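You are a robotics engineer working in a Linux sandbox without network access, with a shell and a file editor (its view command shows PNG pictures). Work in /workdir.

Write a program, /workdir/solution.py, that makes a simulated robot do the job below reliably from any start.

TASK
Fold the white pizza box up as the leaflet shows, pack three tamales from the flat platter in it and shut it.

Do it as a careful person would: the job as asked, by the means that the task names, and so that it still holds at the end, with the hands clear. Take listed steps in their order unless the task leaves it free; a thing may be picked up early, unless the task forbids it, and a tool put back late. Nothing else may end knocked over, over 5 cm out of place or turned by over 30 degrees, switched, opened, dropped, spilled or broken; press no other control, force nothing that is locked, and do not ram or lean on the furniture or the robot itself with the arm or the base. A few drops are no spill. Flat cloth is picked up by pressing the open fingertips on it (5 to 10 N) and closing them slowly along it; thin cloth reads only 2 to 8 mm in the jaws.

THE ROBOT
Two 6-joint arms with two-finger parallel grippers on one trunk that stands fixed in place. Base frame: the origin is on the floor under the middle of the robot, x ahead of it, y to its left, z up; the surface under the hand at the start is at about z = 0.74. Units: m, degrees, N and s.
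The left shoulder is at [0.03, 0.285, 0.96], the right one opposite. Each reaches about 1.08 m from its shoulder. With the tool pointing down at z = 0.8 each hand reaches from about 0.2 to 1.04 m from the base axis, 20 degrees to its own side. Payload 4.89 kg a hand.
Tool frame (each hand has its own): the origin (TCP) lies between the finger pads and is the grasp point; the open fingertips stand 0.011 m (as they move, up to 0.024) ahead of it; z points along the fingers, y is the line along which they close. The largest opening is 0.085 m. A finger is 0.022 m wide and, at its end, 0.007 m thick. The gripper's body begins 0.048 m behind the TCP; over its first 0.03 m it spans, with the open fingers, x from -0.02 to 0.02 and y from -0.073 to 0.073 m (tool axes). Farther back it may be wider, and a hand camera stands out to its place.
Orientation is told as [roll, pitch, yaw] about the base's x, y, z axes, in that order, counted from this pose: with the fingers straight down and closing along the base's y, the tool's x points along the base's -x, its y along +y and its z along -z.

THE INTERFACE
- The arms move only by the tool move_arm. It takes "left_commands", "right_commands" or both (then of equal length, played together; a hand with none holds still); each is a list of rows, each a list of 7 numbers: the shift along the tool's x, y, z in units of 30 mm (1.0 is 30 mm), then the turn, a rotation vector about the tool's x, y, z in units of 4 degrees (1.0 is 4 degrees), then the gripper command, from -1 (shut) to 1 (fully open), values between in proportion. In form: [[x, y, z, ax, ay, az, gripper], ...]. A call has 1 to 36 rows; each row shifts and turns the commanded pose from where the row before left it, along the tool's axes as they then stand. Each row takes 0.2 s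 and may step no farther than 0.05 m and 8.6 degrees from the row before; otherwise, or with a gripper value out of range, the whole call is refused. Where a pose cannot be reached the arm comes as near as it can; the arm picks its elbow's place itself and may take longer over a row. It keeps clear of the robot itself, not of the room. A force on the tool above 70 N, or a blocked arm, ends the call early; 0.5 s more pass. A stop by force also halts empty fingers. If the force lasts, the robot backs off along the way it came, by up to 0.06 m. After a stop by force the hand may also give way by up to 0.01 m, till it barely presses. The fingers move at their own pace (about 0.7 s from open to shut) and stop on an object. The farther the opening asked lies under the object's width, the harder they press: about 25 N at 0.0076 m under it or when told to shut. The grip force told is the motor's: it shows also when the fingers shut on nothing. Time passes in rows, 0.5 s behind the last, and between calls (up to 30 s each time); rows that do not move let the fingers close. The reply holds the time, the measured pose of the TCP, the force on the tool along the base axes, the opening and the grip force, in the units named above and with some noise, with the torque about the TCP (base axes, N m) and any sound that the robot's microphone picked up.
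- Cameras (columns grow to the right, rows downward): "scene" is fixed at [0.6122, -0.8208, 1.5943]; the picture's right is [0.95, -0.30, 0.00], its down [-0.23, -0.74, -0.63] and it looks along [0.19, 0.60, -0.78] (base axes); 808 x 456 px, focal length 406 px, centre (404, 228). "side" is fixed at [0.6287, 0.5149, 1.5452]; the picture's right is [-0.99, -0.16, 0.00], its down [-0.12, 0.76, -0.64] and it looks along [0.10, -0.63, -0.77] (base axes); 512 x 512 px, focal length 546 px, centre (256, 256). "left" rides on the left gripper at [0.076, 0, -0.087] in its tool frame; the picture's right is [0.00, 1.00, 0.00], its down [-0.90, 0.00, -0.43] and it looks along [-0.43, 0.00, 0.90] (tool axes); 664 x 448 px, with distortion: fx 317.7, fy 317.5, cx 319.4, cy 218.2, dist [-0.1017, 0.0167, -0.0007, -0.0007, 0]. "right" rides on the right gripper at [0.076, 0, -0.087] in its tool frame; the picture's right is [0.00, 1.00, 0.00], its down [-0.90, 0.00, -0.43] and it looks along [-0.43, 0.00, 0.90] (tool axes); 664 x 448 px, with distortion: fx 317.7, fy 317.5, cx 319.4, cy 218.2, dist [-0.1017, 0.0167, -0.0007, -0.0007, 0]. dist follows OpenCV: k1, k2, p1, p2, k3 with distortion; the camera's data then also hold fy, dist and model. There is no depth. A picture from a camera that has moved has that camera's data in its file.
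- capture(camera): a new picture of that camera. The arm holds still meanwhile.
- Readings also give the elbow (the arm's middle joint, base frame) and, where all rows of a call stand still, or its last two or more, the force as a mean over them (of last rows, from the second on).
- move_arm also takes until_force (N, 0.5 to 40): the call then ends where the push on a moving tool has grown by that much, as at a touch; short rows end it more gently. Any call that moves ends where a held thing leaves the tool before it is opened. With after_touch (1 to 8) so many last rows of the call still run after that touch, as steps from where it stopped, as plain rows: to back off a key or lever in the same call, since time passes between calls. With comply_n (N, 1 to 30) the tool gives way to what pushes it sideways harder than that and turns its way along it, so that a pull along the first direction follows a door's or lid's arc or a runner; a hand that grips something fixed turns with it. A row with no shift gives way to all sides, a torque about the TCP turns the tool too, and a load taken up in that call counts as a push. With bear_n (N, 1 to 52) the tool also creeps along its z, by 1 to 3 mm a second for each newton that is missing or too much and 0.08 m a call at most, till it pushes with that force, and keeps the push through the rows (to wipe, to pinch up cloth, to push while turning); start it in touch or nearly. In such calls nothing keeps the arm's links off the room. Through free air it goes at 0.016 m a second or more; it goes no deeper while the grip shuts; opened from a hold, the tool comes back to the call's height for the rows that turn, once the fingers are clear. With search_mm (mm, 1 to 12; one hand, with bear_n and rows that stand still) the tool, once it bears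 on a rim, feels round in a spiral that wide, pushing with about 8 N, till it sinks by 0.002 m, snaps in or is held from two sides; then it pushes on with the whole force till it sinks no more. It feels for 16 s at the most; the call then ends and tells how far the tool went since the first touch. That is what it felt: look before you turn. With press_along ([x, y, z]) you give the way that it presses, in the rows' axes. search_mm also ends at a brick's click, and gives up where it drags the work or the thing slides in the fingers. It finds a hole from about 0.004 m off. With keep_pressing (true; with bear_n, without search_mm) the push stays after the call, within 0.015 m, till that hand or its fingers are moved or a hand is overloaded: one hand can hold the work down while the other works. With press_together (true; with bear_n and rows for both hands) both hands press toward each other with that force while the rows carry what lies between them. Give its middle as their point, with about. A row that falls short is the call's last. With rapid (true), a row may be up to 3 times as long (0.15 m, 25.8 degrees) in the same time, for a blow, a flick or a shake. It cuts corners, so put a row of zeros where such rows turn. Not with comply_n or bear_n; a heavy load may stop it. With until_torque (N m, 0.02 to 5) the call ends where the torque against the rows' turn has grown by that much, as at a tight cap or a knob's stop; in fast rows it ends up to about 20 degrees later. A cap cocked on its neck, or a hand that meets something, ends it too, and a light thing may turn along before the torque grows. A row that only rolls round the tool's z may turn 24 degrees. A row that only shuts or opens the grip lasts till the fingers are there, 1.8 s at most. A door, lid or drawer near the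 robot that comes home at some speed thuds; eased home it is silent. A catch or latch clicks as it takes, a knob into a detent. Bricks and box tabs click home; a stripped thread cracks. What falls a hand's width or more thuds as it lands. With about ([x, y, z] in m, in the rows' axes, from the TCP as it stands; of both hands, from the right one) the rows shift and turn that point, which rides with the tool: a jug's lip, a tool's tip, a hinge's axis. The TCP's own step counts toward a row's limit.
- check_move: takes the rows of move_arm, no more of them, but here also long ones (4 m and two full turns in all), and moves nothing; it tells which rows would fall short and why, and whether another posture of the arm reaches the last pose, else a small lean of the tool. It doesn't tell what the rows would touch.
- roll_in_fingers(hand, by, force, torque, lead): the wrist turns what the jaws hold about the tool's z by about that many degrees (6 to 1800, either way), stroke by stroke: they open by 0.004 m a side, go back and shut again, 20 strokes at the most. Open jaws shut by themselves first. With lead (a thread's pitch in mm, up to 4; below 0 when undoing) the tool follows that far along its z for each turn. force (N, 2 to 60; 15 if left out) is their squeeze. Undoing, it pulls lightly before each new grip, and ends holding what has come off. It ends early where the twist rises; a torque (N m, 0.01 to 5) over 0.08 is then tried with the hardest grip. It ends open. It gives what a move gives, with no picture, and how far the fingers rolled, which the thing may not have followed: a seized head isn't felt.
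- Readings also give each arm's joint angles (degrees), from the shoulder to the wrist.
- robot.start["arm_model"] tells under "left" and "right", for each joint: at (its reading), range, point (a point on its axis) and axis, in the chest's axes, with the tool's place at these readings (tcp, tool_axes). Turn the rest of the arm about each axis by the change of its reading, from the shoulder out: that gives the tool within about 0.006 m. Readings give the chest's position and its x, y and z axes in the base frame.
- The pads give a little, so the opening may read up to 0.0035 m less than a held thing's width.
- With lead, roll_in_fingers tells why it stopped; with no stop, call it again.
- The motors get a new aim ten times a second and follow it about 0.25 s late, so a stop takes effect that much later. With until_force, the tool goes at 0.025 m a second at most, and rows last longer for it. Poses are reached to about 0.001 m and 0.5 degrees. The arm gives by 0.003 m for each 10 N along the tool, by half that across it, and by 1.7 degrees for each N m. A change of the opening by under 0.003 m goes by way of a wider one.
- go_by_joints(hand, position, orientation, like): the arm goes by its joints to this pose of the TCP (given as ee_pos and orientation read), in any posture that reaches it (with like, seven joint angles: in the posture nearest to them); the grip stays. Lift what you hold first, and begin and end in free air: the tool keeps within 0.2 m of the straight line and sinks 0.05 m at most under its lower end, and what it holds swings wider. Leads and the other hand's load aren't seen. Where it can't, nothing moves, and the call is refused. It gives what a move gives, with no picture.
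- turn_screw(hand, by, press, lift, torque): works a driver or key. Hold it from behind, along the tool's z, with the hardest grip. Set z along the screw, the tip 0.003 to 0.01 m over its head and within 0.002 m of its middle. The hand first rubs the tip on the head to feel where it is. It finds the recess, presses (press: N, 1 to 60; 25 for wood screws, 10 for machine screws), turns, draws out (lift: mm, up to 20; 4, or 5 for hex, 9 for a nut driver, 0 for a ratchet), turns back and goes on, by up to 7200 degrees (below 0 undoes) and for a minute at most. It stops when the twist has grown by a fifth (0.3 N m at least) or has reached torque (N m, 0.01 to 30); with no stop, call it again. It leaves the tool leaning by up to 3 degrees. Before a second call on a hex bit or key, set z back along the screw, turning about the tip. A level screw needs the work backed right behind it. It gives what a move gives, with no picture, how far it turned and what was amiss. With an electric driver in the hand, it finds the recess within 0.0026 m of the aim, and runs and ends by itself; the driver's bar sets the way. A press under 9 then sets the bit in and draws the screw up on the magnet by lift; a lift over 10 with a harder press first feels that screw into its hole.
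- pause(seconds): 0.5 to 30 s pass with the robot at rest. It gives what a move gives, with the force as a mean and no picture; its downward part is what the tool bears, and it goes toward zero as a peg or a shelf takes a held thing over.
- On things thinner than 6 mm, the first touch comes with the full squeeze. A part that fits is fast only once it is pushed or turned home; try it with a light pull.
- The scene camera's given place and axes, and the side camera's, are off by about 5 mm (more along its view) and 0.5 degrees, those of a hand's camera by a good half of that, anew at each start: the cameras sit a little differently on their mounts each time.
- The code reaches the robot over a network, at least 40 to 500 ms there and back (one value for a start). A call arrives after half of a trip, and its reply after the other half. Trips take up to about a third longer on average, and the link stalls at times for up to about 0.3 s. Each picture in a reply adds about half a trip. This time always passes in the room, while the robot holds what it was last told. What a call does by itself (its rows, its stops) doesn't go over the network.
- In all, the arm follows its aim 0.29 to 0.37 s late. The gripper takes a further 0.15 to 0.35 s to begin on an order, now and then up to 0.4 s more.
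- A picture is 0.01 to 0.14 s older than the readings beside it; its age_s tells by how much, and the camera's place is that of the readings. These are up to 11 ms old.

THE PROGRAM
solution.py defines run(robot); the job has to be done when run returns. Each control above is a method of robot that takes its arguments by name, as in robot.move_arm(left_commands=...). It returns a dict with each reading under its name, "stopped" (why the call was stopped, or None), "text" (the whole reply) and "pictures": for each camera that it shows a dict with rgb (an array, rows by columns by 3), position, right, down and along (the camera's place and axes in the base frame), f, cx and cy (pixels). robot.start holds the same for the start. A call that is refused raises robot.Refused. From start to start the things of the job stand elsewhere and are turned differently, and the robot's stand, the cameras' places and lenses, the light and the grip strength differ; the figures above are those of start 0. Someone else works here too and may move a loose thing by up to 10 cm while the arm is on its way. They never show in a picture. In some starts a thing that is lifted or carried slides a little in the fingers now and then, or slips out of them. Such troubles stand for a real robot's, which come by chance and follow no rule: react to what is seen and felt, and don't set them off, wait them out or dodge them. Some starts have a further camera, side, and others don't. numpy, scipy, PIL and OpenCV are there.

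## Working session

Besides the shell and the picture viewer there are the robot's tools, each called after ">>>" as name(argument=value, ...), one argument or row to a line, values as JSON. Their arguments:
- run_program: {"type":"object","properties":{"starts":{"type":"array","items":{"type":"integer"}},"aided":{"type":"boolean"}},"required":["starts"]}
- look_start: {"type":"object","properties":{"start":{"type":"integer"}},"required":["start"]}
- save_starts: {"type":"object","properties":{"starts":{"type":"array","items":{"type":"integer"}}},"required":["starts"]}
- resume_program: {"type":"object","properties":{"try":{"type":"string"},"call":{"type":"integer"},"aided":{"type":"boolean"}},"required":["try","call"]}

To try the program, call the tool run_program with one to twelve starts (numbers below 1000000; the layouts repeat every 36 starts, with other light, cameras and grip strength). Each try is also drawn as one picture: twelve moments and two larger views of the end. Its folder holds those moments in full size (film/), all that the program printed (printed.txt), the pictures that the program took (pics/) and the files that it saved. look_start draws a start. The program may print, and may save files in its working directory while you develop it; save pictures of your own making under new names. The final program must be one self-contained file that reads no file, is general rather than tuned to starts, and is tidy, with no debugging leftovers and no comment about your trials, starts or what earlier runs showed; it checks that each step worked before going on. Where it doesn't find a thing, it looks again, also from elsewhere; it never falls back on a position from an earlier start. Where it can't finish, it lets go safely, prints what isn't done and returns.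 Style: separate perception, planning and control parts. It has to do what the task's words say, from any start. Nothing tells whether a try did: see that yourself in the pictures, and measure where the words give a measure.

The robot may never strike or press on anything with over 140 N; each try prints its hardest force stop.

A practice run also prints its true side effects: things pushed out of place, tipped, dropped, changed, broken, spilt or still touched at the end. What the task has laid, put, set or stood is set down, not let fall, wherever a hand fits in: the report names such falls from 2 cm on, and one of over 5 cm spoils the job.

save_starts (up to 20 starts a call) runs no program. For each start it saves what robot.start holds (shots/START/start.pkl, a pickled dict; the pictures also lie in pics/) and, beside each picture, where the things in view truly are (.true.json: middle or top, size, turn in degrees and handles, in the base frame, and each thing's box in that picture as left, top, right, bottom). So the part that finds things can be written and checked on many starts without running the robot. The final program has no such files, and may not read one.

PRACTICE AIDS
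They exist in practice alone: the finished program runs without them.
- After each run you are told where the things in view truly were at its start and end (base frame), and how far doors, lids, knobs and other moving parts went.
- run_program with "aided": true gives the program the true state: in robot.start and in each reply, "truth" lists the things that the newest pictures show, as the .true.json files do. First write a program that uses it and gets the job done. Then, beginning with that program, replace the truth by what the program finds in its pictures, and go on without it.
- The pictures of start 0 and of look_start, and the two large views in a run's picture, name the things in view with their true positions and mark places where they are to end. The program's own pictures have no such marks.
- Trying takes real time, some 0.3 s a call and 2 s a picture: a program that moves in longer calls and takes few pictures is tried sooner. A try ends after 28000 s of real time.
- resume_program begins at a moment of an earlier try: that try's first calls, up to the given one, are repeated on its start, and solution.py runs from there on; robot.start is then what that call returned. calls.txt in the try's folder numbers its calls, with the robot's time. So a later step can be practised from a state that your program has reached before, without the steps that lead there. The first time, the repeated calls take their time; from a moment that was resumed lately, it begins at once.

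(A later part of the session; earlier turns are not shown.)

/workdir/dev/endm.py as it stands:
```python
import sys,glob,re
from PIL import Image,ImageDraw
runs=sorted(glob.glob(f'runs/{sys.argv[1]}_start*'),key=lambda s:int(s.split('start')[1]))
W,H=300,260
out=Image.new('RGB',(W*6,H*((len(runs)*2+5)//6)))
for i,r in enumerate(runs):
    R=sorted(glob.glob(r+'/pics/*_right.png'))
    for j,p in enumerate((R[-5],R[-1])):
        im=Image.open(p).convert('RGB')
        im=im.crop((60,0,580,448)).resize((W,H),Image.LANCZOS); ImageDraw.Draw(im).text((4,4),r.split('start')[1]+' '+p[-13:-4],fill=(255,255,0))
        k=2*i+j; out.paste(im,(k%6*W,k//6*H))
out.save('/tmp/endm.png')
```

```bash
cd /workdir && cmp solution.py old/solution_050.py && echo same && python3 dev/endm.py 050; ls runs | tail -5; wc solution.py
```

```text
same
050_start4747
050_start4784
050_start4821
050_start4858
050_start4895
 1525  8973 75541 solution.py
```

View /tmp/endm.png

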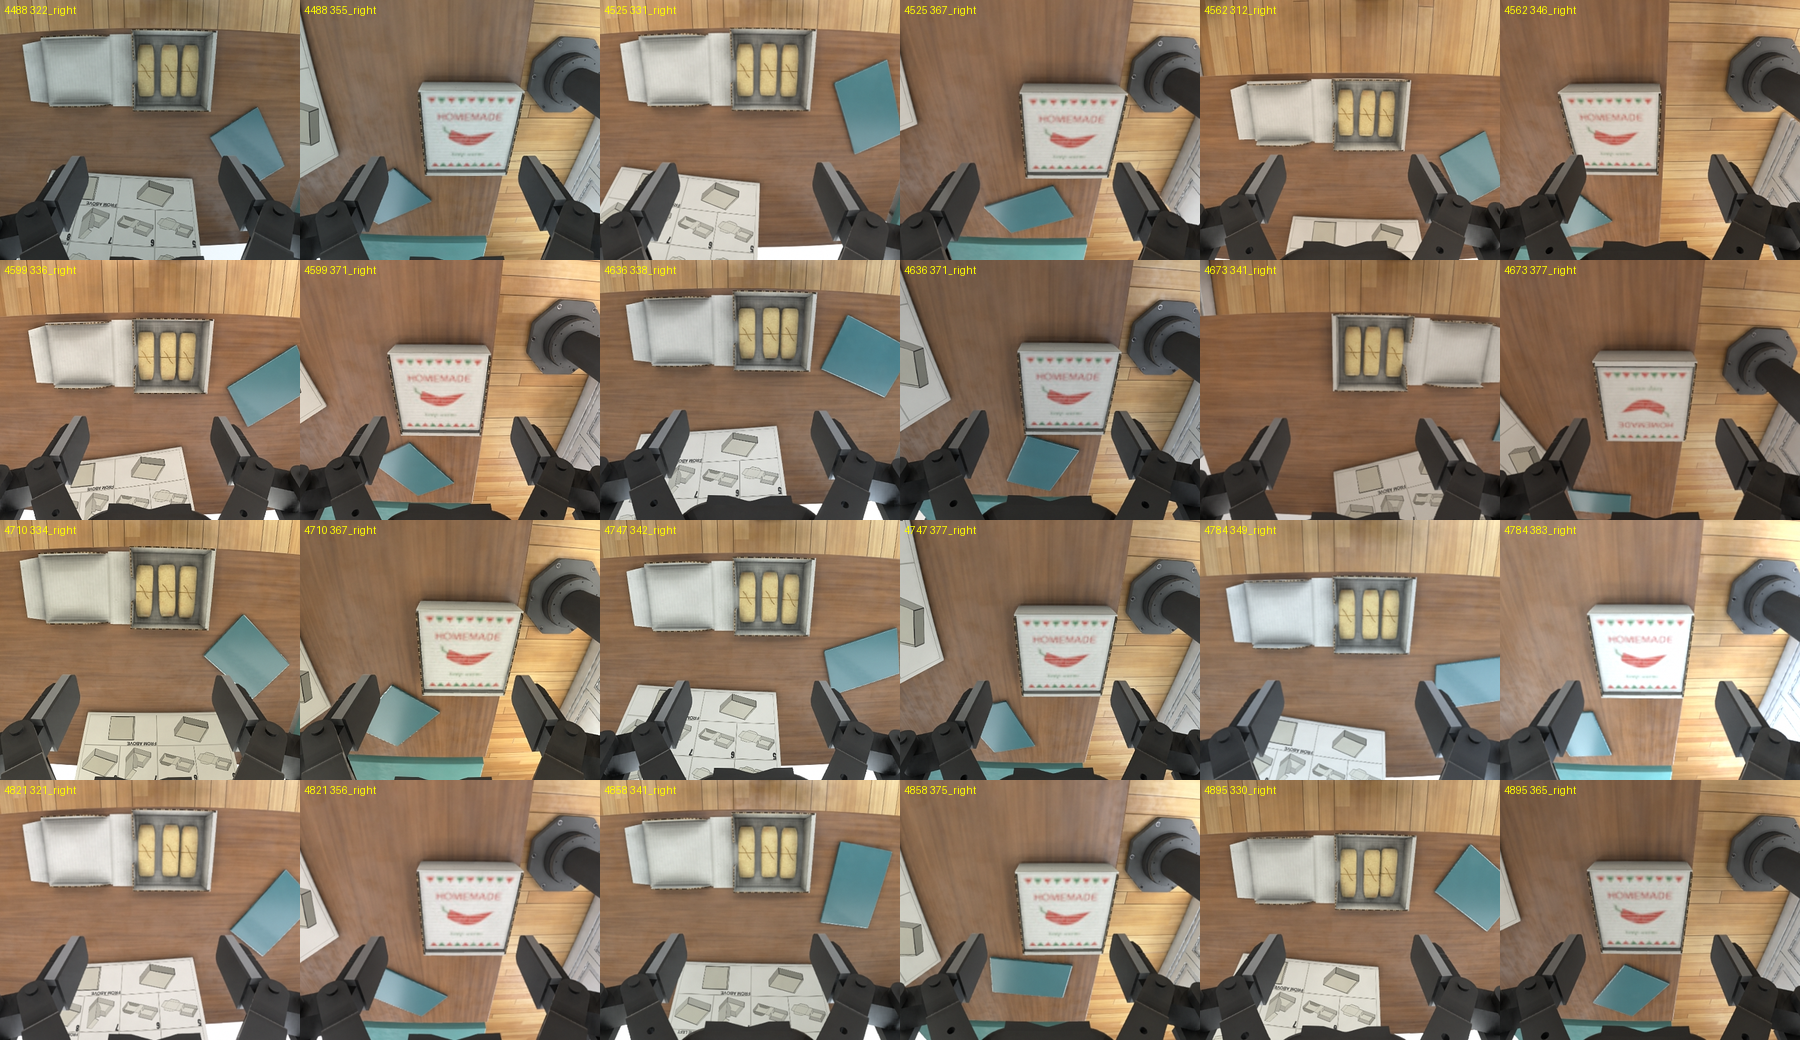

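>>> run_program(
  starts=[3600,3637,3674,3711,3748,3785,3822,3859,3896,3933,3970,4007],
  aided=false,
)

```text
start 3600: the program ran to its end; ended at 629 s after 309 calls; force stops 0; side effects: none; picture: runs/051_start3600/film.png
truly, at the start (base frame, m): white pizza box middle [0.751, -0.256, 0.741], turned -171.0 degrees; tamale middle [0.725, 0.112, 0.759], turned 137.0 degrees; white pizza box inside top [0.751, -0.258, 0.743], turned -171.0 degrees; tamale middle [0.835, 0.214, 0.759], turned 136.0 degrees; tamale middle [0.78, 0.163, 0.759], turned 131.0 degrees; white pizza box back wall middle [0.769, -0.373, 0.741], turned to -0.0 degrees (shut 90.0, open 0.0); white pizza box right side middle [0.639, -0.274, 0.741], turned to 0.0 degrees (shut 90.0, open 0.0); white pizza box right back ear middle [0.657, -0.39, 0.741], turned to 0.0 degrees (shut 90.0, open 0.0); white pizza box left side middle [0.863, -0.239, 0.741], turned to 0.0 degrees (shut 90.0, open 0.0); white pizza box front wall middle [0.733, -0.139, 0.741], turned to -0.0 degrees (shut 90.0, open 0.0); white pizza box left back ear middle [0.881, -0.355, 0.741], turned to 0.0 degrees (shut 90.0, open 0.0); white pizza box right front ear middle [0.621, -0.158, 0.741], turned to -0.0 degrees (shut 90.0, open 0.0); white pizza box lid middle [0.787, -0.485, 0.741], turned to 0.0 degrees (shut 90.0, open 0.0); white pizza box right lid wing middle [0.686, -0.504, 0.741], turned to 0.0 degrees (shut 90.0, open 0.0); white pizza box wall top middle [0.728, -0.11, 0.741], turned to -0.0 degrees (shut 90.0, open 0.0); white pizza box left front ear middle [0.845, -0.123, 0.741], turned to -0.0 degrees (shut 90.0, open 0.0)
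truly, at the end (base frame, m): white pizza box middle [0.669, -0.111, 0.741], turned 179.0 degrees; tamale middle [0.671, -0.065, 0.754], turned 179.0 degrees; white pizza box inside top [0.669, -0.113, 0.743], turned 179.0 degrees; tamale middle [0.669, -0.114, 0.754], turned 179.0 degrees; tamale middle [0.667, -0.171, 0.754], turned 179.0 degrees; white pizza box back wall middle [0.668, -0.204, 0.768], turned to 87.7 degrees (shut 90.0, open 0.0); white pizza box right back ear middle [0.61, -0.199, 0.768], turned to 89.5 degrees (shut 90.0, open 0.0); white pizza box left back ear middle [0.725, -0.201, 0.768], turned to 89.5 degrees (shut 90.0, open 0.0); white pizza box wall top middle [0.67, -0.023, 0.794], turned to 91.9 degrees (shut 90.0, open 0.0); white pizza box lid middle [0.669, -0.119, 0.792], turned to 94.0 degrees (shut 90.0, open 0.0); white pizza box front wall middle [0.67, -0.02, 0.768], turned to 89.5 degrees (shut 90.0, open 0.0); flat platter middle [0.78, 0.163, 0.744], turned 133.0 degrees; white pizza box inner wall middle [0.67, -0.027, 0.768], turned to 87.3 degrees (shut 90.0, open 0.0); white pizza box right front ear middle [0.613, -0.022, 0.768], turned to 89.6 degrees (shut 90.0, open 0.0); white pizza box lid flap middle [0.67, -0.031, 0.767], turned to 85.8 degrees (shut 90.0, open 0.0); white pizza box left front ear middle [0.728, -0.024, 0.768], turned to 89.6 degrees (shut 90.0, open 0.0)
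truly, parts that move: white pizza box back wall turns from 90 (shut) to 0 (open) degrees: -0 at the start, -0.8 to 90.5 on the way, 87.7 at the end; white pizza box right side turns from 90 (shut) to 0 (open) degrees: 0 at the start, 0 to 154.9 on the way, 89.7 at the end; white pizza box right back ear turns from 90 (shut) to 0 (open) degrees: 0 at the start, -58.7 to 162.6 on the way, 89.5 at the end; white pizza box left side turns from 90 (shut) to 0 (open) degrees: 0 at the start, 0 to 148.5 on the way, 89.6 at the end; white pizza box front wall turns from 90 (shut) to 0 (open) degrees: -0 at the start, -0 to 89.8 on the way, 89.5 at the end; white pizza box left back ear turns from 90 (shut) to 0 (open) degrees: 0 at the start, -34.4 to 156.6 on the way, 89.5 at the end; white pizza box right front ear turns from 90 (shut) to 0 (open) degrees: -0 at the start, -58.8 to 158.3 on the way, 89.6 at the end; white pizza box lid turns from 90 (shut) to 0 (open) degrees: 0 at the start, -1.5 to 94 on the way, 94 at the end
The box is folded, packed and shut.

start 3637: the program ran to its end; ended at 726 s after 313 calls; force stops 0; side effects: none; picture: runs/051_start3637/film.png
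truly, at the start (base frame, m): white pizza box middle [0.76, -0.084, 0.741], turned 160.0 degrees; tamale middle [0.881, 0.356, 0.759], turned -50.0 degrees; white pizza box inside top [0.759, -0.085, 0.743], turned 160.0 degrees; tamale middle [0.76, 0.267, 0.759], turned -51.0 degrees; tamale middle [0.82, 0.311, 0.759], turned -56.0 degrees; white pizza box right lid wing middle [0.583, -0.269, 0.741], turned to 0.0 degrees (shut 90.0, open 0.0); white pizza box right back ear middle [0.614, -0.156, 0.741], turned to 0.0 degrees (shut 90.0, open 0.0); white pizza box lid middle [0.681, -0.301, 0.741], turned to 0.0 degrees (shut 90.0, open 0.0); white pizza box back wall middle [0.72, -0.195, 0.741], turned to -0.0 degrees (shut 90.0, open 0.0); white pizza box lid flap middle [0.644, -0.403, 0.741], turned to 0.0 degrees (shut 90.0, open 0.0); white pizza box left lid wing middle [0.777, -0.339, 0.741], turned to 0.0 degrees (shut 90.0, open 0.0); white pizza box right side middle [0.654, -0.045, 0.741], turned to -0.0 degrees (shut 90.0, open 0.0); white pizza box left back ear middle [0.826, -0.233, 0.741], turned to 0.0 degrees (shut 90.0, open 0.0); flat platter middle [0.82, 0.311, 0.744], turned -54.0 degrees; white pizza box left side middle [0.866, -0.122, 0.741], turned to -0.0 degrees (shut 90.0, open 0.0); white pizza box right front ear middle [0.694, 0.065, 0.741], turned to -0.0 degrees (shut 90.0, open 0.0)
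truly, at the end (base frame, m): white pizza box middle [0.719, -0.086, 0.741], turned 179.0 degrees; white pizza box inside top [0.719, -0.088, 0.743], turned 179.0 degrees; tamale middle [0.722, -0.088, 0.754], turned 1.0 degrees; tamale middle [0.723, -0.144, 0.754], turned 0.0 degrees; white pizza box wall top middle [0.72, 0.002, 0.794], turned to 91.3 degrees (shut 90.0, open 0.0); white pizza box right back ear middle [0.66, -0.174, 0.768], turned to 89.5 degrees (shut 90.0, open 0.0); white pizza box back wall middle [0.717, -0.179, 0.768], turned to 87.7 degrees (shut 90.0, open 0.0); white pizza box front wall middle [0.72, 0.006, 0.768], turned to 89.5 degrees (shut 90.0, open 0.0); white pizza box inner wall middle [0.72, -0.001, 0.768], turned to 87.9 degrees (shut 90.0, open 0.0); white pizza box left back ear middle [0.775, -0.175, 0.768], turned to 89.5 degrees (shut 90.0, open 0.0); white pizza box lid flap middle [0.72, -0.006, 0.766], turned to 85.4 degrees (shut 90.0, open 0.0); white pizza box lid middle [0.718, -0.093, 0.791], turned to 94.3 degrees (shut 90.0, open 0.0); white pizza box left front ear middle [0.777, 0.002, 0.768], turned to 89.6 degrees (shut 90.0, open 0.0); white pizza box right lid wing middle [0.637, -0.089, 0.77], turned to 92.0 degrees (shut 90.0, open 0.0); white pizza box right side middle [0.632, -0.085, 0.768], turned to 89.8 degrees (shut 90.0, open 0.0); white pizza box left lid wing middle [0.799, -0.091, 0.771], turned to 94.1 degrees (shut 90.0, open 0.0)
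truly, parts that move: white pizza box right lid wing turns from 90 (shut) to 0 (open) degrees: 0 at the start, 0 to 163.1 on the way, 92 at the end; white pizza box right back ear turns from 90 (shut) to 0 (open) degrees: 0 at the start, -57.1 to 160.3 on the way, 89.5 at the end; white pizza box lid turns from 90 (shut) to 0 (open) degrees: 0 at the start, -1.3 to 94.3 on the way, 94.3 at the end; white pizza box back wall turns from 90 (shut) to 0 (open) degrees: -0 at the start, -1.6 to 90.5 on the way, 87.7 at the end; white pizza box lid flap turns from 90 (shut) to 0 (open) degrees: 0 at the start, 0 to 106.7 on the way, 85.4 at the end; white pizza box left lid wing turns from 90 (shut) to 0 (open) degrees: 0 at the start, 0 to 161.3 on the way, 94.1 at the end; white pizza box right side turns from 90 (shut) to 0 (open) degrees: -0 at the start, -0 to 154.5 on the way, 89.8 at the end; white pizza box left back ear turns from 90 (shut) to 0 (open) degrees: 0 at the start, -27.3 to 158.4 on the way, 89.5 at the end
The box is folded, packed and shut.

start 3674: the program ran to its end; ended at 690 s after 329 calls; force stops 0; side effects: none; picture: runs/051_start3674/film.png
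truly, at the start (base frame, m): white pizza box middle [0.845, -0.123, 0.741], turned 146.0 degrees; tamale middle [0.917, 0.254, 0.759], turned 141.0 degrees; white pizza box inside top [0.844, -0.124, 0.743], turned 146.0 degrees; tamale middle [0.868, 0.198, 0.759], turned 136.0 degrees; tamale middle [0.818, 0.142, 0.759], turned 142.0 degrees; white pizza box right lid wing middle [0.629, -0.26, 0.741], turned to 0.0 degrees (shut 90.0, open 0.0); white pizza box right back ear middle [0.686, -0.157, 0.741], turned to 0.0 degrees (shut 90.0, open 0.0); white pizza box lid middle [0.716, -0.314, 0.741], turned to -0.0 degrees (shut 90.0, open 0.0); white pizza box back wall middle [0.779, -0.221, 0.741], turned to -0.0 degrees (shut 90.0, open 0.0); flat platter middle [0.868, 0.198, 0.744], turned 138.0 degrees; white pizza box lid flap middle [0.655, -0.404, 0.741], turned to 0.0 degrees (shut 90.0, open 0.0); white pizza box left lid wing middle [0.799, -0.375, 0.741], turned to 0.0 degrees (shut 90.0, open 0.0); white pizza box right side middle [0.752, -0.059, 0.741], turned to 0.0 degrees (shut 90.0, open 0.0); white pizza box left back ear middle [0.873, -0.284, 0.741], turned to 0.0 degrees (shut 90.0, open 0.0); white pizza box right front ear middle [0.818, 0.038, 0.741], turned to -0.0 degrees (shut 90.0, open 0.0); white pizza box left side middle [0.939, -0.186, 0.741], turned to -0.0 degrees (shut 90.0, open 0.0)
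truly, at the end (base frame, m): white pizza box middle [0.769, -0.088, 0.741], turned 180.0 degrees; tamale middle [0.771, -0.036, 0.754], turned 179.0 degrees; white pizza box inside top [0.769, -0.089, 0.743], turned 180.0 degrees; tamale middle [0.768, -0.089, 0.754], turned -180.0 degrees; tamale middle [0.77, -0.146, 0.754], turned -179.0 degrees; white pizza box right back ear middle [0.711, -0.176, 0.768], turned to 89.6 degrees (shut 90.0, open 0.0); white pizza box wall top middle [0.77, 0.001, 0.795], turned to 89.5 degrees (shut 90.0, open 0.0); white pizza box right front ear middle [0.713, 0.001, 0.768], turned to 89.6 degrees (shut 90.0, open 0.0); white pizza box back wall middle [0.769, -0.18, 0.768], turned to 87.8 degrees (shut 90.0, open 0.0); white pizza box front wall middle [0.77, 0.004, 0.768], turned to 89.5 degrees (shut 90.0, open 0.0); white pizza box inner wall middle [0.77, -0.003, 0.768], turned to 89.7 degrees (shut 90.0, open 0.0); white pizza box lid flap middle [0.77, -0.007, 0.766], turned to 85.6 degrees (shut 90.0, open 0.0); white pizza box lid middle [0.769, -0.095, 0.791], turned to 94.2 degrees (shut 90.0, open 0.0); white pizza box right lid wing middle [0.688, -0.091, 0.771], turned to 92.2 degrees (shut 90.0, open 0.0); white pizza box left back ear middle [0.826, -0.176, 0.768], turned to 89.6 degrees (shut 90.0, open 0.0); white pizza box right side middle [0.683, -0.087, 0.768], turned to 89.6 degrees (shut 90.0, open 0.0)
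truly, parts that move: white pizza box right lid wing turns from 90 (shut) to 0 (open) degrees: 0 at the start, 0 to 163.4 on the way, 92.2 at the end; white pizza box right back ear turns from 90 (shut) to 0 (open) degrees: 0 at the start, -49.5 to 161.6 on the way, 89.6 at the end; white pizza box lid turns from 90 (shut) to 0 (open) degrees: -0 at the start, -1.4 to 94.2 on the way, 94.2 at the end; white pizza box back wall turns from 90 (shut) to 0 (open) degrees: -0 at the start, -0.3 to 90.5 on the way, 87.8 at the end; white pizza box lid flap turns from 90 (shut) to 0 (open) degrees: 0 at the start, 0 to 104.8 on the way, 85.6 at the end; white pizza box left lid wing turns from 90 (shut) to 0 (open) degrees: 0 at the start, 0 to 160 on the way, 93 at the end; white pizza box right side turns from 90 (shut) to 0 (open) degrees: 0 at the start, 0 to 152.3 on the way, 89.6 at the end; white pizza box left back ear turns from 90 (shut) to 0 (open) degrees: 0 at the start, -27.8 to 159.1 on the way, 89.6 at the end
The box is folded, packed and shut.

start 3711: the program ran to its end; ended at 705 s after 329 calls; force stops 0; side effects: none; picture: runs/051_start3711/film.png
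truly, at the start (base frame, m): white pizza box middle [0.781, -0.102, 0.741], turned 146.0 degrees; tamale middle [0.78, 0.176, 0.759], turned 115.0 degrees; white pizza box inside top [0.78, -0.104, 0.743], turned 146.0 degrees; tamale middle [0.92, 0.229, 0.759], turned 114.0 degrees; tamale middle [0.85, 0.202, 0.759], turned 109.0 degrees; white pizza box right lid wing middle [0.564, -0.238, 0.741], turned to 0.0 degrees (shut 90.0, open 0.0); white pizza box right back ear middle [0.622, -0.135, 0.741], turned to 0.0 degrees (shut 90.0, open 0.0); white pizza box lid middle [0.651, -0.293, 0.741], turned to -0.0 degrees (shut 90.0, open 0.0); white pizza box back wall middle [0.715, -0.2, 0.741], turned to -0.0 degrees (shut 90.0, open 0.0); white pizza box right side middle [0.688, -0.038, 0.741], turned to 0.0 degrees (shut 90.0, open 0.0); white pizza box lid flap middle [0.589, -0.382, 0.741], turned to 0.0 degrees (shut 90.0, open 0.0); flat platter middle [0.85, 0.202, 0.744], turned 111.0 degrees; white pizza box right front ear middle [0.755, 0.059, 0.741], turned to -0.0 degrees (shut 90.0, open 0.0); white pizza box left lid wing middle [0.733, -0.354, 0.741], turned to 0.0 degrees (shut 90.0, open 0.0); white pizza box left back ear middle [0.808, -0.263, 0.741], turned to 0.0 degrees (shut 90.0, open 0.0)
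truly, at the end (base frame, m): white pizza box middle [0.719, -0.086, 0.741], turned 179.0 degrees; tamale middle [0.724, -0.037, 0.754], turned 178.0 degrees; white pizza box inside top [0.719, -0.088, 0.743], turned 179.0 degrees; tamale middle [0.719, -0.085, 0.754], turned 180.0 degrees; tamale middle [0.719, -0.143, 0.754], turned 179.0 degrees; white pizza box wall top middle [0.721, 0.002, 0.794], turned to 91.6 degrees (shut 90.0, open 0.0); white pizza box right back ear middle [0.66, -0.173, 0.768], turned to 89.5 degrees (shut 90.0, open 0.0); white pizza box back wall middle [0.717, -0.179, 0.768], turned to 87.7 degrees (shut 90.0, open 0.0); white pizza box right front ear middle [0.664, 0.004, 0.768], turned to 89.6 degrees (shut 90.0, open 0.0); white pizza box front wall middle [0.721, 0.006, 0.768], turned to 89.5 degrees (shut 90.0, open 0.0); white pizza box inner wall middle [0.721, -0.001, 0.768], turned to 87.6 degrees (shut 90.0, open 0.0); white pizza box lid flap middle [0.721, -0.006, 0.768], turned to 86.1 degrees (shut 90.0, open 0.0); white pizza box left back ear middle [0.775, -0.176, 0.768], turned to 89.5 degrees (shut 90.0, open 0.0); white pizza box lid middle [0.719, -0.093, 0.792], turned to 93.7 degrees (shut 90.0, open 0.0); white pizza box left front ear middle [0.779, 0.001, 0.768], turned to 89.6 degrees (shut 90.0, open 0.0); white pizza box right lid wing middle [0.638, -0.088, 0.771], turned to 92.0 degrees (shut 90.0, open 0.0)
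truly, parts that move: white pizza box right lid wing turns from 90 (shut) to 0 (open) degrees: 0 at the start, 0 to 163.4 on the way, 92 at the end; white pizza box right back ear turns from 90 (shut) to 0 (open) degrees: 0 at the start, -48.2 to 162 on the way, 89.5 at the end; white pizza box lid turns from 90 (shut) to 0 (open) degrees: -0 at the start, -1.5 to 93.7 on the way, 93.7 at the end; white pizza box back wall turns from 90 (shut) to 0 (open) degrees: -0 at the start, -0.7 to 90.5 on the way, 87.7 at the end; white pizza box right side turns from 90 (shut) to 0 (open) degrees: 0 at the start, 0 to 151.9 on the way, 89.9 at the end; white pizza box lid flap turns from 90 (shut) to 0 (open) degrees: 0 at the start, 0 to 108.3 on the way, 86.1 at the end; white pizza box right front ear turns from 90 (shut) to 0 (open) degrees: -0 at the start, -48.2 to 158.9 on the way, 89.6 at the end; white pizza box left lid wing turns from 90 (shut) to 0 (open) degrees: 0 at the start, 0 to 161.1 on the way, 93.8 at the end
The box is folded, packed and shut.

start 3748: the program ran to its end; ended at 753 s after 353 calls; force stops 0; side effects: none; picture: runs/051_start3748/film.png
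truly, at the start (base frame, m): white pizza box middle [0.825, -0.168, 0.741], turned 178.0 degrees; tamale middle [0.856, 0.215, 0.759], turned 35.0 degrees; white pizza box inside top [0.825, -0.17, 0.743], turned 178.0 degrees; tamale middle [0.901, 0.155, 0.759], turned 40.0 degrees; tamale middle [0.81, 0.275, 0.759], turned 41.0 degrees; white pizza box right side middle [0.712, -0.164, 0.741], turned to 0.0 degrees (shut 90.0, open 0.0); white pizza box right back ear middle [0.708, -0.282, 0.741], turned to 0.0 degrees (shut 90.0, open 0.0); white pizza box right front ear middle [0.716, -0.047, 0.741], turned to -0.0 degrees (shut 90.0, open 0.0); white pizza box right lid wing middle [0.714, -0.399, 0.741], turned to 0.0 degrees (shut 90.0, open 0.0); flat platter middle [0.856, 0.215, 0.744], turned 37.0 degrees; white pizza box back wall middle [0.821, -0.286, 0.741], turned to -0.0 degrees (shut 90.0, open 0.0); white pizza box front wall middle [0.829, -0.05, 0.741], turned to -0.0 degrees (shut 90.0, open 0.0); white pizza box wall top middle [0.83, -0.02, 0.741], turned to -0.0 degrees (shut 90.0, open 0.0); white pizza box inner wall middle [0.831, 0.009, 0.741], turned to -0.0 degrees (shut 90.0, open 0.0); white pizza box lid middle [0.817, -0.399, 0.741], turned to 0.0 degrees (shut 90.0, open 0.0)
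truly, at the end (base frame, m): white pizza box middle [0.767, -0.085, 0.741], turned 180.0 degrees; tamale middle [0.771, -0.04, 0.754], turned 0.0 degrees; white pizza box inside top [0.767, -0.087, 0.743], turned 180.0 degrees; tamale middle [0.768, -0.086, 0.754], turned 1.0 degrees; tamale middle [0.771, -0.142, 0.754], turned 0.0 degrees; white pizza box wall top middle [0.767, 0.004, 0.794], turned to 91.7 degrees (shut 90.0, open 0.0); white pizza box right back ear middle [0.709, -0.173, 0.768], turned to 89.5 degrees (shut 90.0, open 0.0); white pizza box right front ear middle [0.71, 0.004, 0.768], turned to 89.6 degrees (shut 90.0, open 0.0); white pizza box back wall middle [0.767, -0.178, 0.768], turned to 87.7 degrees (shut 90.0, open 0.0); white pizza box front wall middle [0.767, 0.007, 0.768], turned to 89.5 degrees (shut 90.0, open 0.0); white pizza box inner wall middle [0.767, 0.0, 0.768], turned to 87.6 degrees (shut 90.0, open 0.0); white pizza box lid flap middle [0.767, -0.005, 0.768], turned to 86.1 degrees (shut 90.0, open 0.0); white pizza box lid middle [0.767, -0.092, 0.792], turned to 93.6 degrees (shut 90.0, open 0.0); white pizza box left back ear middle [0.824, -0.174, 0.768], turned to 89.5 degrees (shut 90.0, open 0.0); white pizza box right lid wing middle [0.686, -0.089, 0.772], turned to 92.1 degrees (shut 90.0, open 0.0); white pizza box right side middle [0.68, -0.084, 0.768], turned to 89.9 degrees (shut 90.0, open 0.0)
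truly, parts that move: white pizza box right side turns from 90 (shut) to 0 (open) degrees: 0 at the start, 0 to 157.3 on the way, 89.9 at the end; white pizza box right back ear turns from 90 (shut) to 0 (open) degrees: 0 at the start, -66.5 to 161.2 on the way, 89.5 at the end; white pizza box right front ear turns from 90 (shut) to 0 (open) degrees: -0 at the start, -66.5 to 158.4 on the way, 89.6 at the end; white pizza box right lid wing turns from 90 (shut) to 0 (open) degrees: 0 at the start, 0 to 165.6 on the way, 92.1 at the end; white pizza box back wall turns from 90 (shut) to 0 (open) degrees: -0 at the start, -1 to 90.5 on the way, 87.7 at the end; white pizza box front wall turns from 90 (shut) to 0 (open) degrees: -0 at the start, -0 to 90 on the way, 89.5 at the end; white pizza box wall top turns from 90 (shut) to 0 (open) degrees: -0 at the start, -0 to 97.2 on the way, 91.7 at the end; white pizza box inner wall turns from 90 (shut) to 0 (open) degrees: -0 at the start, -0.4 to 109.5 on the way, 87.6 at the end
Trouble in locking the front wall: the box isn't seen clearly
The box is folded, packed and shut.

start 3785: the program ran to its end; ended at 796 s after 345 calls; force stops 0; side effects: none; picture: runs/051_start3785/film.png
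truly, at the start (base frame, m): white pizza box middle [0.78, 0.052, 0.741], turned 175.0 degrees; tamale middle [0.982, 0.244, 0.759], turned -162.0 degrees; white pizza box inside top [0.78, 0.051, 0.743], turned 175.0 degrees; tamale middle [0.964, 0.317, 0.759], turned -168.0 degrees; tamale middle [0.946, 0.389, 0.759], turned -163.0 degrees; white pizza box right lid wing middle [0.657, -0.172, 0.741], turned to 0.0 degrees (shut 90.0, open 0.0); white pizza box right back ear middle [0.657, -0.055, 0.741], turned to 0.0 degrees (shut 90.0, open 0.0); white pizza box lid middle [0.759, -0.178, 0.741], turned to -0.0 degrees (shut 90.0, open 0.0); white pizza box right side middle [0.667, 0.062, 0.741], turned to -0.0 degrees (shut 90.0, open 0.0); white pizza box back wall middle [0.769, -0.066, 0.741], turned to -0.0 degrees (shut 90.0, open 0.0); white pizza box lid flap middle [0.75, -0.286, 0.741], turned to 0.0 degrees (shut 90.0, open 0.0); white pizza box inner wall middle [0.796, 0.229, 0.741], turned to -0.0 degrees (shut 90.0, open 0.0); white pizza box right front ear middle [0.678, 0.179, 0.741], turned to -0.0 degrees (shut 90.0, open 0.0); white pizza box wall top middle [0.793, 0.2, 0.741], turned to -0.0 degrees (shut 90.0, open 0.0); white pizza box front wall middle [0.791, 0.17, 0.741], turned to -0.0 degrees (shut 90.0, open 0.0); white pizza box left lid wing middle [0.861, -0.191, 0.741], turned to 0.0 degrees (shut 90.0, open 0.0)
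truly, at the end (base frame, m): white pizza box middle [0.77, -0.089, 0.741], turned 179.0 degrees; tamale middle [0.773, -0.039, 0.754], turned 179.0 degrees; white pizza box inside top [0.77, -0.091, 0.743], turned 179.0 degrees; tamale middle [0.768, -0.091, 0.754], turned 179.0 degrees; tamale middle [0.768, -0.147, 0.754], turned 179.0 degrees; white pizza box right back ear middle [0.711, -0.177, 0.768], turned to 89.5 degrees (shut 90.0, open 0.0); white pizza box wall top middle [0.771, -0.001, 0.794], turned to 91.9 degrees (shut 90.0, open 0.0); white pizza box right front ear middle [0.714, 0.0, 0.768], turned to 89.6 degrees (shut 90.0, open 0.0); white pizza box back wall middle [0.769, -0.182, 0.768], turned to 87.7 degrees (shut 90.0, open 0.0); white pizza box front wall middle [0.771, 0.003, 0.768], turned to 89.5 degrees (shut 90.0, open 0.0); white pizza box inner wall middle [0.771, -0.005, 0.768], turned to 87.3 degrees (shut 90.0, open 0.0); white pizza box lid flap middle [0.771, -0.009, 0.766], turned to 85.5 degrees (shut 90.0, open 0.0); white pizza box lid middle [0.77, -0.096, 0.791], turned to 94.2 degrees (shut 90.0, open 0.0); white pizza box left back ear middle [0.826, -0.178, 0.768], turned to 89.5 degrees (shut 90.0, open 0.0); white pizza box right lid wing middle [0.689, -0.092, 0.771], turned to 92.5 degrees (shut 90.0, open 0.0); white pizza box right side middle [0.683, -0.088, 0.768], turned to 89.8 degrees (shut 90.0, open 0.0)
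truly, parts that move: white pizza box right lid wing turns from 90 (shut) to 0 (open) degrees: 0 at the start, 0 to 164.3 on the way, 92.5 at the end; white pizza box right back ear turns from 90 (shut) to 0 (open) degrees: 0 at the start, -59.2 to 159.6 on the way, 89.5 at the end; white pizza box lid turns from 90 (shut) to 0 (open) degrees: -0 at the start, -1.4 to 94.2 on the way, 94.2 at the end; white pizza box right side turns from 90 (shut) to 0 (open) degrees: -0 at the start, -0 to 155.1 on the way, 89.8 at the end; white pizza box back wall turns from 90 (shut) to 0 (open) degrees: -0 at the start, -0.7 to 90.5 on the way, 87.7 at the end; white pizza box lid flap turns from 90 (shut) to 0 (open) degrees: 0 at the start, 0 to 105 on the way, 85.5 at the end; white pizza box inner wall turns from 90 (shut) to 0 (open) degrees: -0 at the start, -1.6 to 109.6 on the way, 87.3 at the end; white pizza box right front ear turns from 90 (shut) to 0 (open) degrees: -0 at the start, -59.3 to 158 on the way, 89.6 at the end
Trouble in packing the first tamale: stopped in row 15 (left hand): the held thing left the tool; the commanded pose is now the measured one
The box is folded, packed and shut.

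start 3822: the program ran to its end; ended at 716 s after 313 calls; force stops 0; side effects: none; picture: runs/051_start3822/film.png
truly, at the start (base frame, m): white pizza box middle [0.745, -0.103, 0.741], turned 165.0 degrees; tamale middle [0.925, 0.29, 0.759], turned 140.0 degrees; white pizza box inside top [0.745, -0.104, 0.743], turned 165.0 degrees; tamale middle [0.823, 0.181, 0.759], turned 141.0 degrees; tamale middle [0.874, 0.235, 0.759], turned 135.0 degrees; white pizza box right side middle [0.636, -0.074, 0.741], turned to -0.0 degrees (shut 90.0, open 0.0); white pizza box right back ear middle [0.606, -0.187, 0.741], turned to 0.0 degrees (shut 90.0, open 0.0); white pizza box right front ear middle [0.666, 0.04, 0.741], turned to -0.0 degrees (shut 90.0, open 0.0); white pizza box back wall middle [0.715, -0.217, 0.741], turned to -0.0 degrees (shut 90.0, open 0.0); white pizza box right lid wing middle [0.585, -0.303, 0.741], turned to 0.0 degrees (shut 90.0, open 0.0); white pizza box lid middle [0.686, -0.326, 0.741], turned to -0.0 degrees (shut 90.0, open 0.0); white pizza box front wall middle [0.775, 0.012, 0.741], turned to -0.0 degrees (shut 90.0, open 0.0); white pizza box wall top middle [0.783, 0.041, 0.741], turned to -0.0 degrees (shut 90.0, open 0.0); flat platter middle [0.874, 0.235, 0.744], turned 137.0 degrees; white pizza box inner wall middle [0.791, 0.069, 0.741], turned to -0.0 degrees (shut 90.0, open 0.0); white pizza box left side middle [0.854, -0.132, 0.741], turned to -0.0 degrees (shut 90.0, open 0.0)
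truly, at the end (base frame, m): white pizza box middle [0.719, -0.091, 0.741], turned 179.0 degrees; tamale middle [0.722, -0.044, 0.754], turned 179.0 degrees; white pizza box inside top [0.719, -0.093, 0.743], turned 179.0 degrees; tamale middle [0.719, -0.093, 0.754], turned 179.0 degrees; tamale middle [0.717, -0.149, 0.754], turned 179.0 degrees; white pizza box wall top middle [0.721, -0.002, 0.795], turned to 88.9 degrees (shut 90.0, open 0.0); white pizza box right back ear middle [0.659, -0.178, 0.768], turned to 89.5 degrees (shut 90.0, open 0.0); white pizza box back wall middle [0.717, -0.184, 0.768], turned to 87.7 degrees (shut 90.0, open 0.0); white pizza box right front ear middle [0.663, -0.001, 0.768], turned to 89.6 degrees (shut 90.0, open 0.0); white pizza box front wall middle [0.721, 0.001, 0.768], turned to 89.5 degrees (shut 90.0, open 0.0); white pizza box inner wall middle [0.721, -0.006, 0.768], turned to 90.3 degrees (shut 90.0, open 0.0); white pizza box left back ear middle [0.774, -0.181, 0.768], turned to 89.6 degrees (shut 90.0, open 0.0); white pizza box lid flap middle [0.721, -0.011, 0.768], turned to 86.0 degrees (shut 90.0, open 0.0); white pizza box lid middle [0.719, -0.098, 0.792], turned to 93.8 degrees (shut 90.0, open 0.0); white pizza box left front ear middle [0.778, -0.004, 0.768], turned to 89.6 degrees (shut 90.0, open 0.0); white pizza box right lid wing middle [0.637, -0.093, 0.771], turned to 92.0 degrees (shut 90.0, open 0.0)
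truly, parts that move: white pizza box right side turns from 90 (shut) to 0 (open) degrees: -0 at the start, -0 to 152 on the way, 89.5 at the end; white pizza box right back ear turns from 90 (shut) to 0 (open) degrees: 0 at the start, -48.5 to 159.8 on the way, 89.5 at the end; white pizza box right front ear turns from 90 (shut) to 0 (open) degrees: -0 at the start, -48.5 to 158.8 on the way, 89.6 at the end; white pizza box back wall turns from 90 (shut) to 0 (open) degrees: -0 at the start, -1 to 90.5 on the way, 87.7 at the end; white pizza box right lid wing turns from 90 (shut) to 0 (open) degrees: 0 at the start, 0 to 162.6 on the way, 92 at the end; white pizza box lid turns from 90 (shut) to 0 (open) degrees: -0 at the start, -1.4 to 93.8 on the way, 93.8 at the end; white pizza box front wall turns from 90 (shut) to 0 (open) degrees: -0 at the start, -0 to 90 on the way, 89.5 at the end; white pizza box wall top turns from 90 (shut) to 0 (open) degrees: -0 at the start, -0 to 97.5 on the way, 88.9 at the end
The box is folded, packed and shut.

start 3859: the program ran to its end; ended at 756 s after 317 calls; force stops 0; side effects: none; picture: runs/051_start3859/film.png
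truly, at the start (base frame, m): white pizza box middle [0.763, -0.062, 0.741], turned -160.0 degrees; tamale middle [0.776, 0.33, 0.759], turned -111.0 degrees; white pizza box inside top [0.763, -0.064, 0.743], turned -160.0 degrees; tamale middle [0.844, 0.299, 0.759], turned -116.0 degrees; tamale middle [0.913, 0.268, 0.759], turned -110.0 degrees; white pizza box right side middle [0.657, -0.102, 0.741], turned to 0.0 degrees (shut 90.0, open 0.0); white pizza box right front ear middle [0.616, 0.008, 0.741], turned to -0.0 degrees (shut 90.0, open 0.0); white pizza box right back ear middle [0.698, -0.212, 0.741], turned to 0.0 degrees (shut 90.0, open 0.0); white pizza box front wall middle [0.721, 0.049, 0.741], turned to -0.0 degrees (shut 90.0, open 0.0); white pizza box wall top middle [0.711, 0.077, 0.741], turned to -0.0 degrees (shut 90.0, open 0.0); white pizza box inner wall middle [0.701, 0.104, 0.741], turned to -0.0 degrees (shut 90.0, open 0.0); white pizza box back wall middle [0.804, -0.173, 0.741], turned to -0.0 degrees (shut 90.0, open 0.0); white pizza box right lid wing middle [0.749, -0.318, 0.741], turned to 0.0 degrees (shut 90.0, open 0.0); flat platter middle [0.844, 0.299, 0.744], turned -114.0 degrees; white pizza box left side middle [0.869, -0.023, 0.741], turned to 0.0 degrees (shut 90.0, open 0.0); white pizza box left front ear middle [0.828, 0.087, 0.741], turned to -0.0 degrees (shut 90.0, open 0.0)
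truly, at the end (base frame, m): white pizza box middle [0.713, -0.086, 0.741], turned 178.0 degrees; tamale middle [0.714, -0.039, 0.754], turned 179.0 degrees; white pizza box inside top [0.713, -0.088, 0.743], turned 178.0 degrees; tamale middle [0.713, -0.091, 0.754], turned 180.0 degrees; tamale middle [0.71, -0.146, 0.754], turned 179.0 degrees; white pizza box wall top middle [0.715, 0.002, 0.795], turned to 88.4 degrees (shut 90.0, open 0.0); white pizza box right back ear middle [0.653, -0.173, 0.768], turned to 89.6 degrees (shut 90.0, open 0.0); white pizza box back wall middle [0.71, -0.179, 0.768], turned to 87.8 degrees (shut 90.0, open 0.0); white pizza box right front ear middle [0.658, 0.004, 0.768], turned to 89.6 degrees (shut 90.0, open 0.0); white pizza box front wall middle [0.715, 0.006, 0.768], turned to 89.5 degrees (shut 90.0, open 0.0); white pizza box inner wall middle [0.715, -0.002, 0.769], turned to 90.8 degrees (shut 90.0, open 0.0); white pizza box left back ear middle [0.768, -0.176, 0.768], turned to 89.6 degrees (shut 90.0, open 0.0); white pizza box lid flap middle [0.715, -0.006, 0.767], turned to 85.6 degrees (shut 90.0, open 0.0); white pizza box lid middle [0.713, -0.093, 0.792], turned to 94.1 degrees (shut 90.0, open 0.0); white pizza box left front ear middle [0.773, 0.001, 0.768], turned to 89.6 degrees (shut 90.0, open 0.0); white pizza box right lid wing middle [0.632, -0.088, 0.771], turned to 92.2 degrees (shut 90.0, open 0.0)
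truly, parts that move: white pizza box right side turns from 90 (shut) to 0 (open) degrees: 0 at the start, 0 to 152.6 on the way, 89.6 at the end; white pizza box right front ear turns from 90 (shut) to 0 (open) degrees: -0 at the start, -50.6 to 160.1 on the way, 89.6 at the end; white pizza box right back ear turns from 90 (shut) to 0 (open) degrees: 0 at the start, -50.6 to 158.6 on the way, 89.6 at the end; white pizza box front wall turns from 90 (shut) to 0 (open) degrees: -0 at the start, -0 to 90 on the way, 89.5 at the end; white pizza box wall top turns from 90 (shut) to 0 (open) degrees: -0 at the start, -0 to 97.4 on the way, 88.4 at the end; white pizza box inner wall turns from 90 (shut) to 0 (open) degrees: -0 at the start, -0.2 to 109.5 on the way, 90.8 at the end; white pizza box back wall turns from 90 (shut) to 0 (open) degrees: -0 at the start, -1.6 to 90.5 on the way, 87.8 at the end; white pizza box right lid wing turns from 90 (shut) to 0 (open) degrees: 0 at the start, 0 to 162.2 on the way, 92.2 at the end
The box is folded, packed and shut.

start 3896: the program ran to its end; ended at 757 s after 365 calls; force stops 0; side effects: none; picture: runs/051_start3896/film.png
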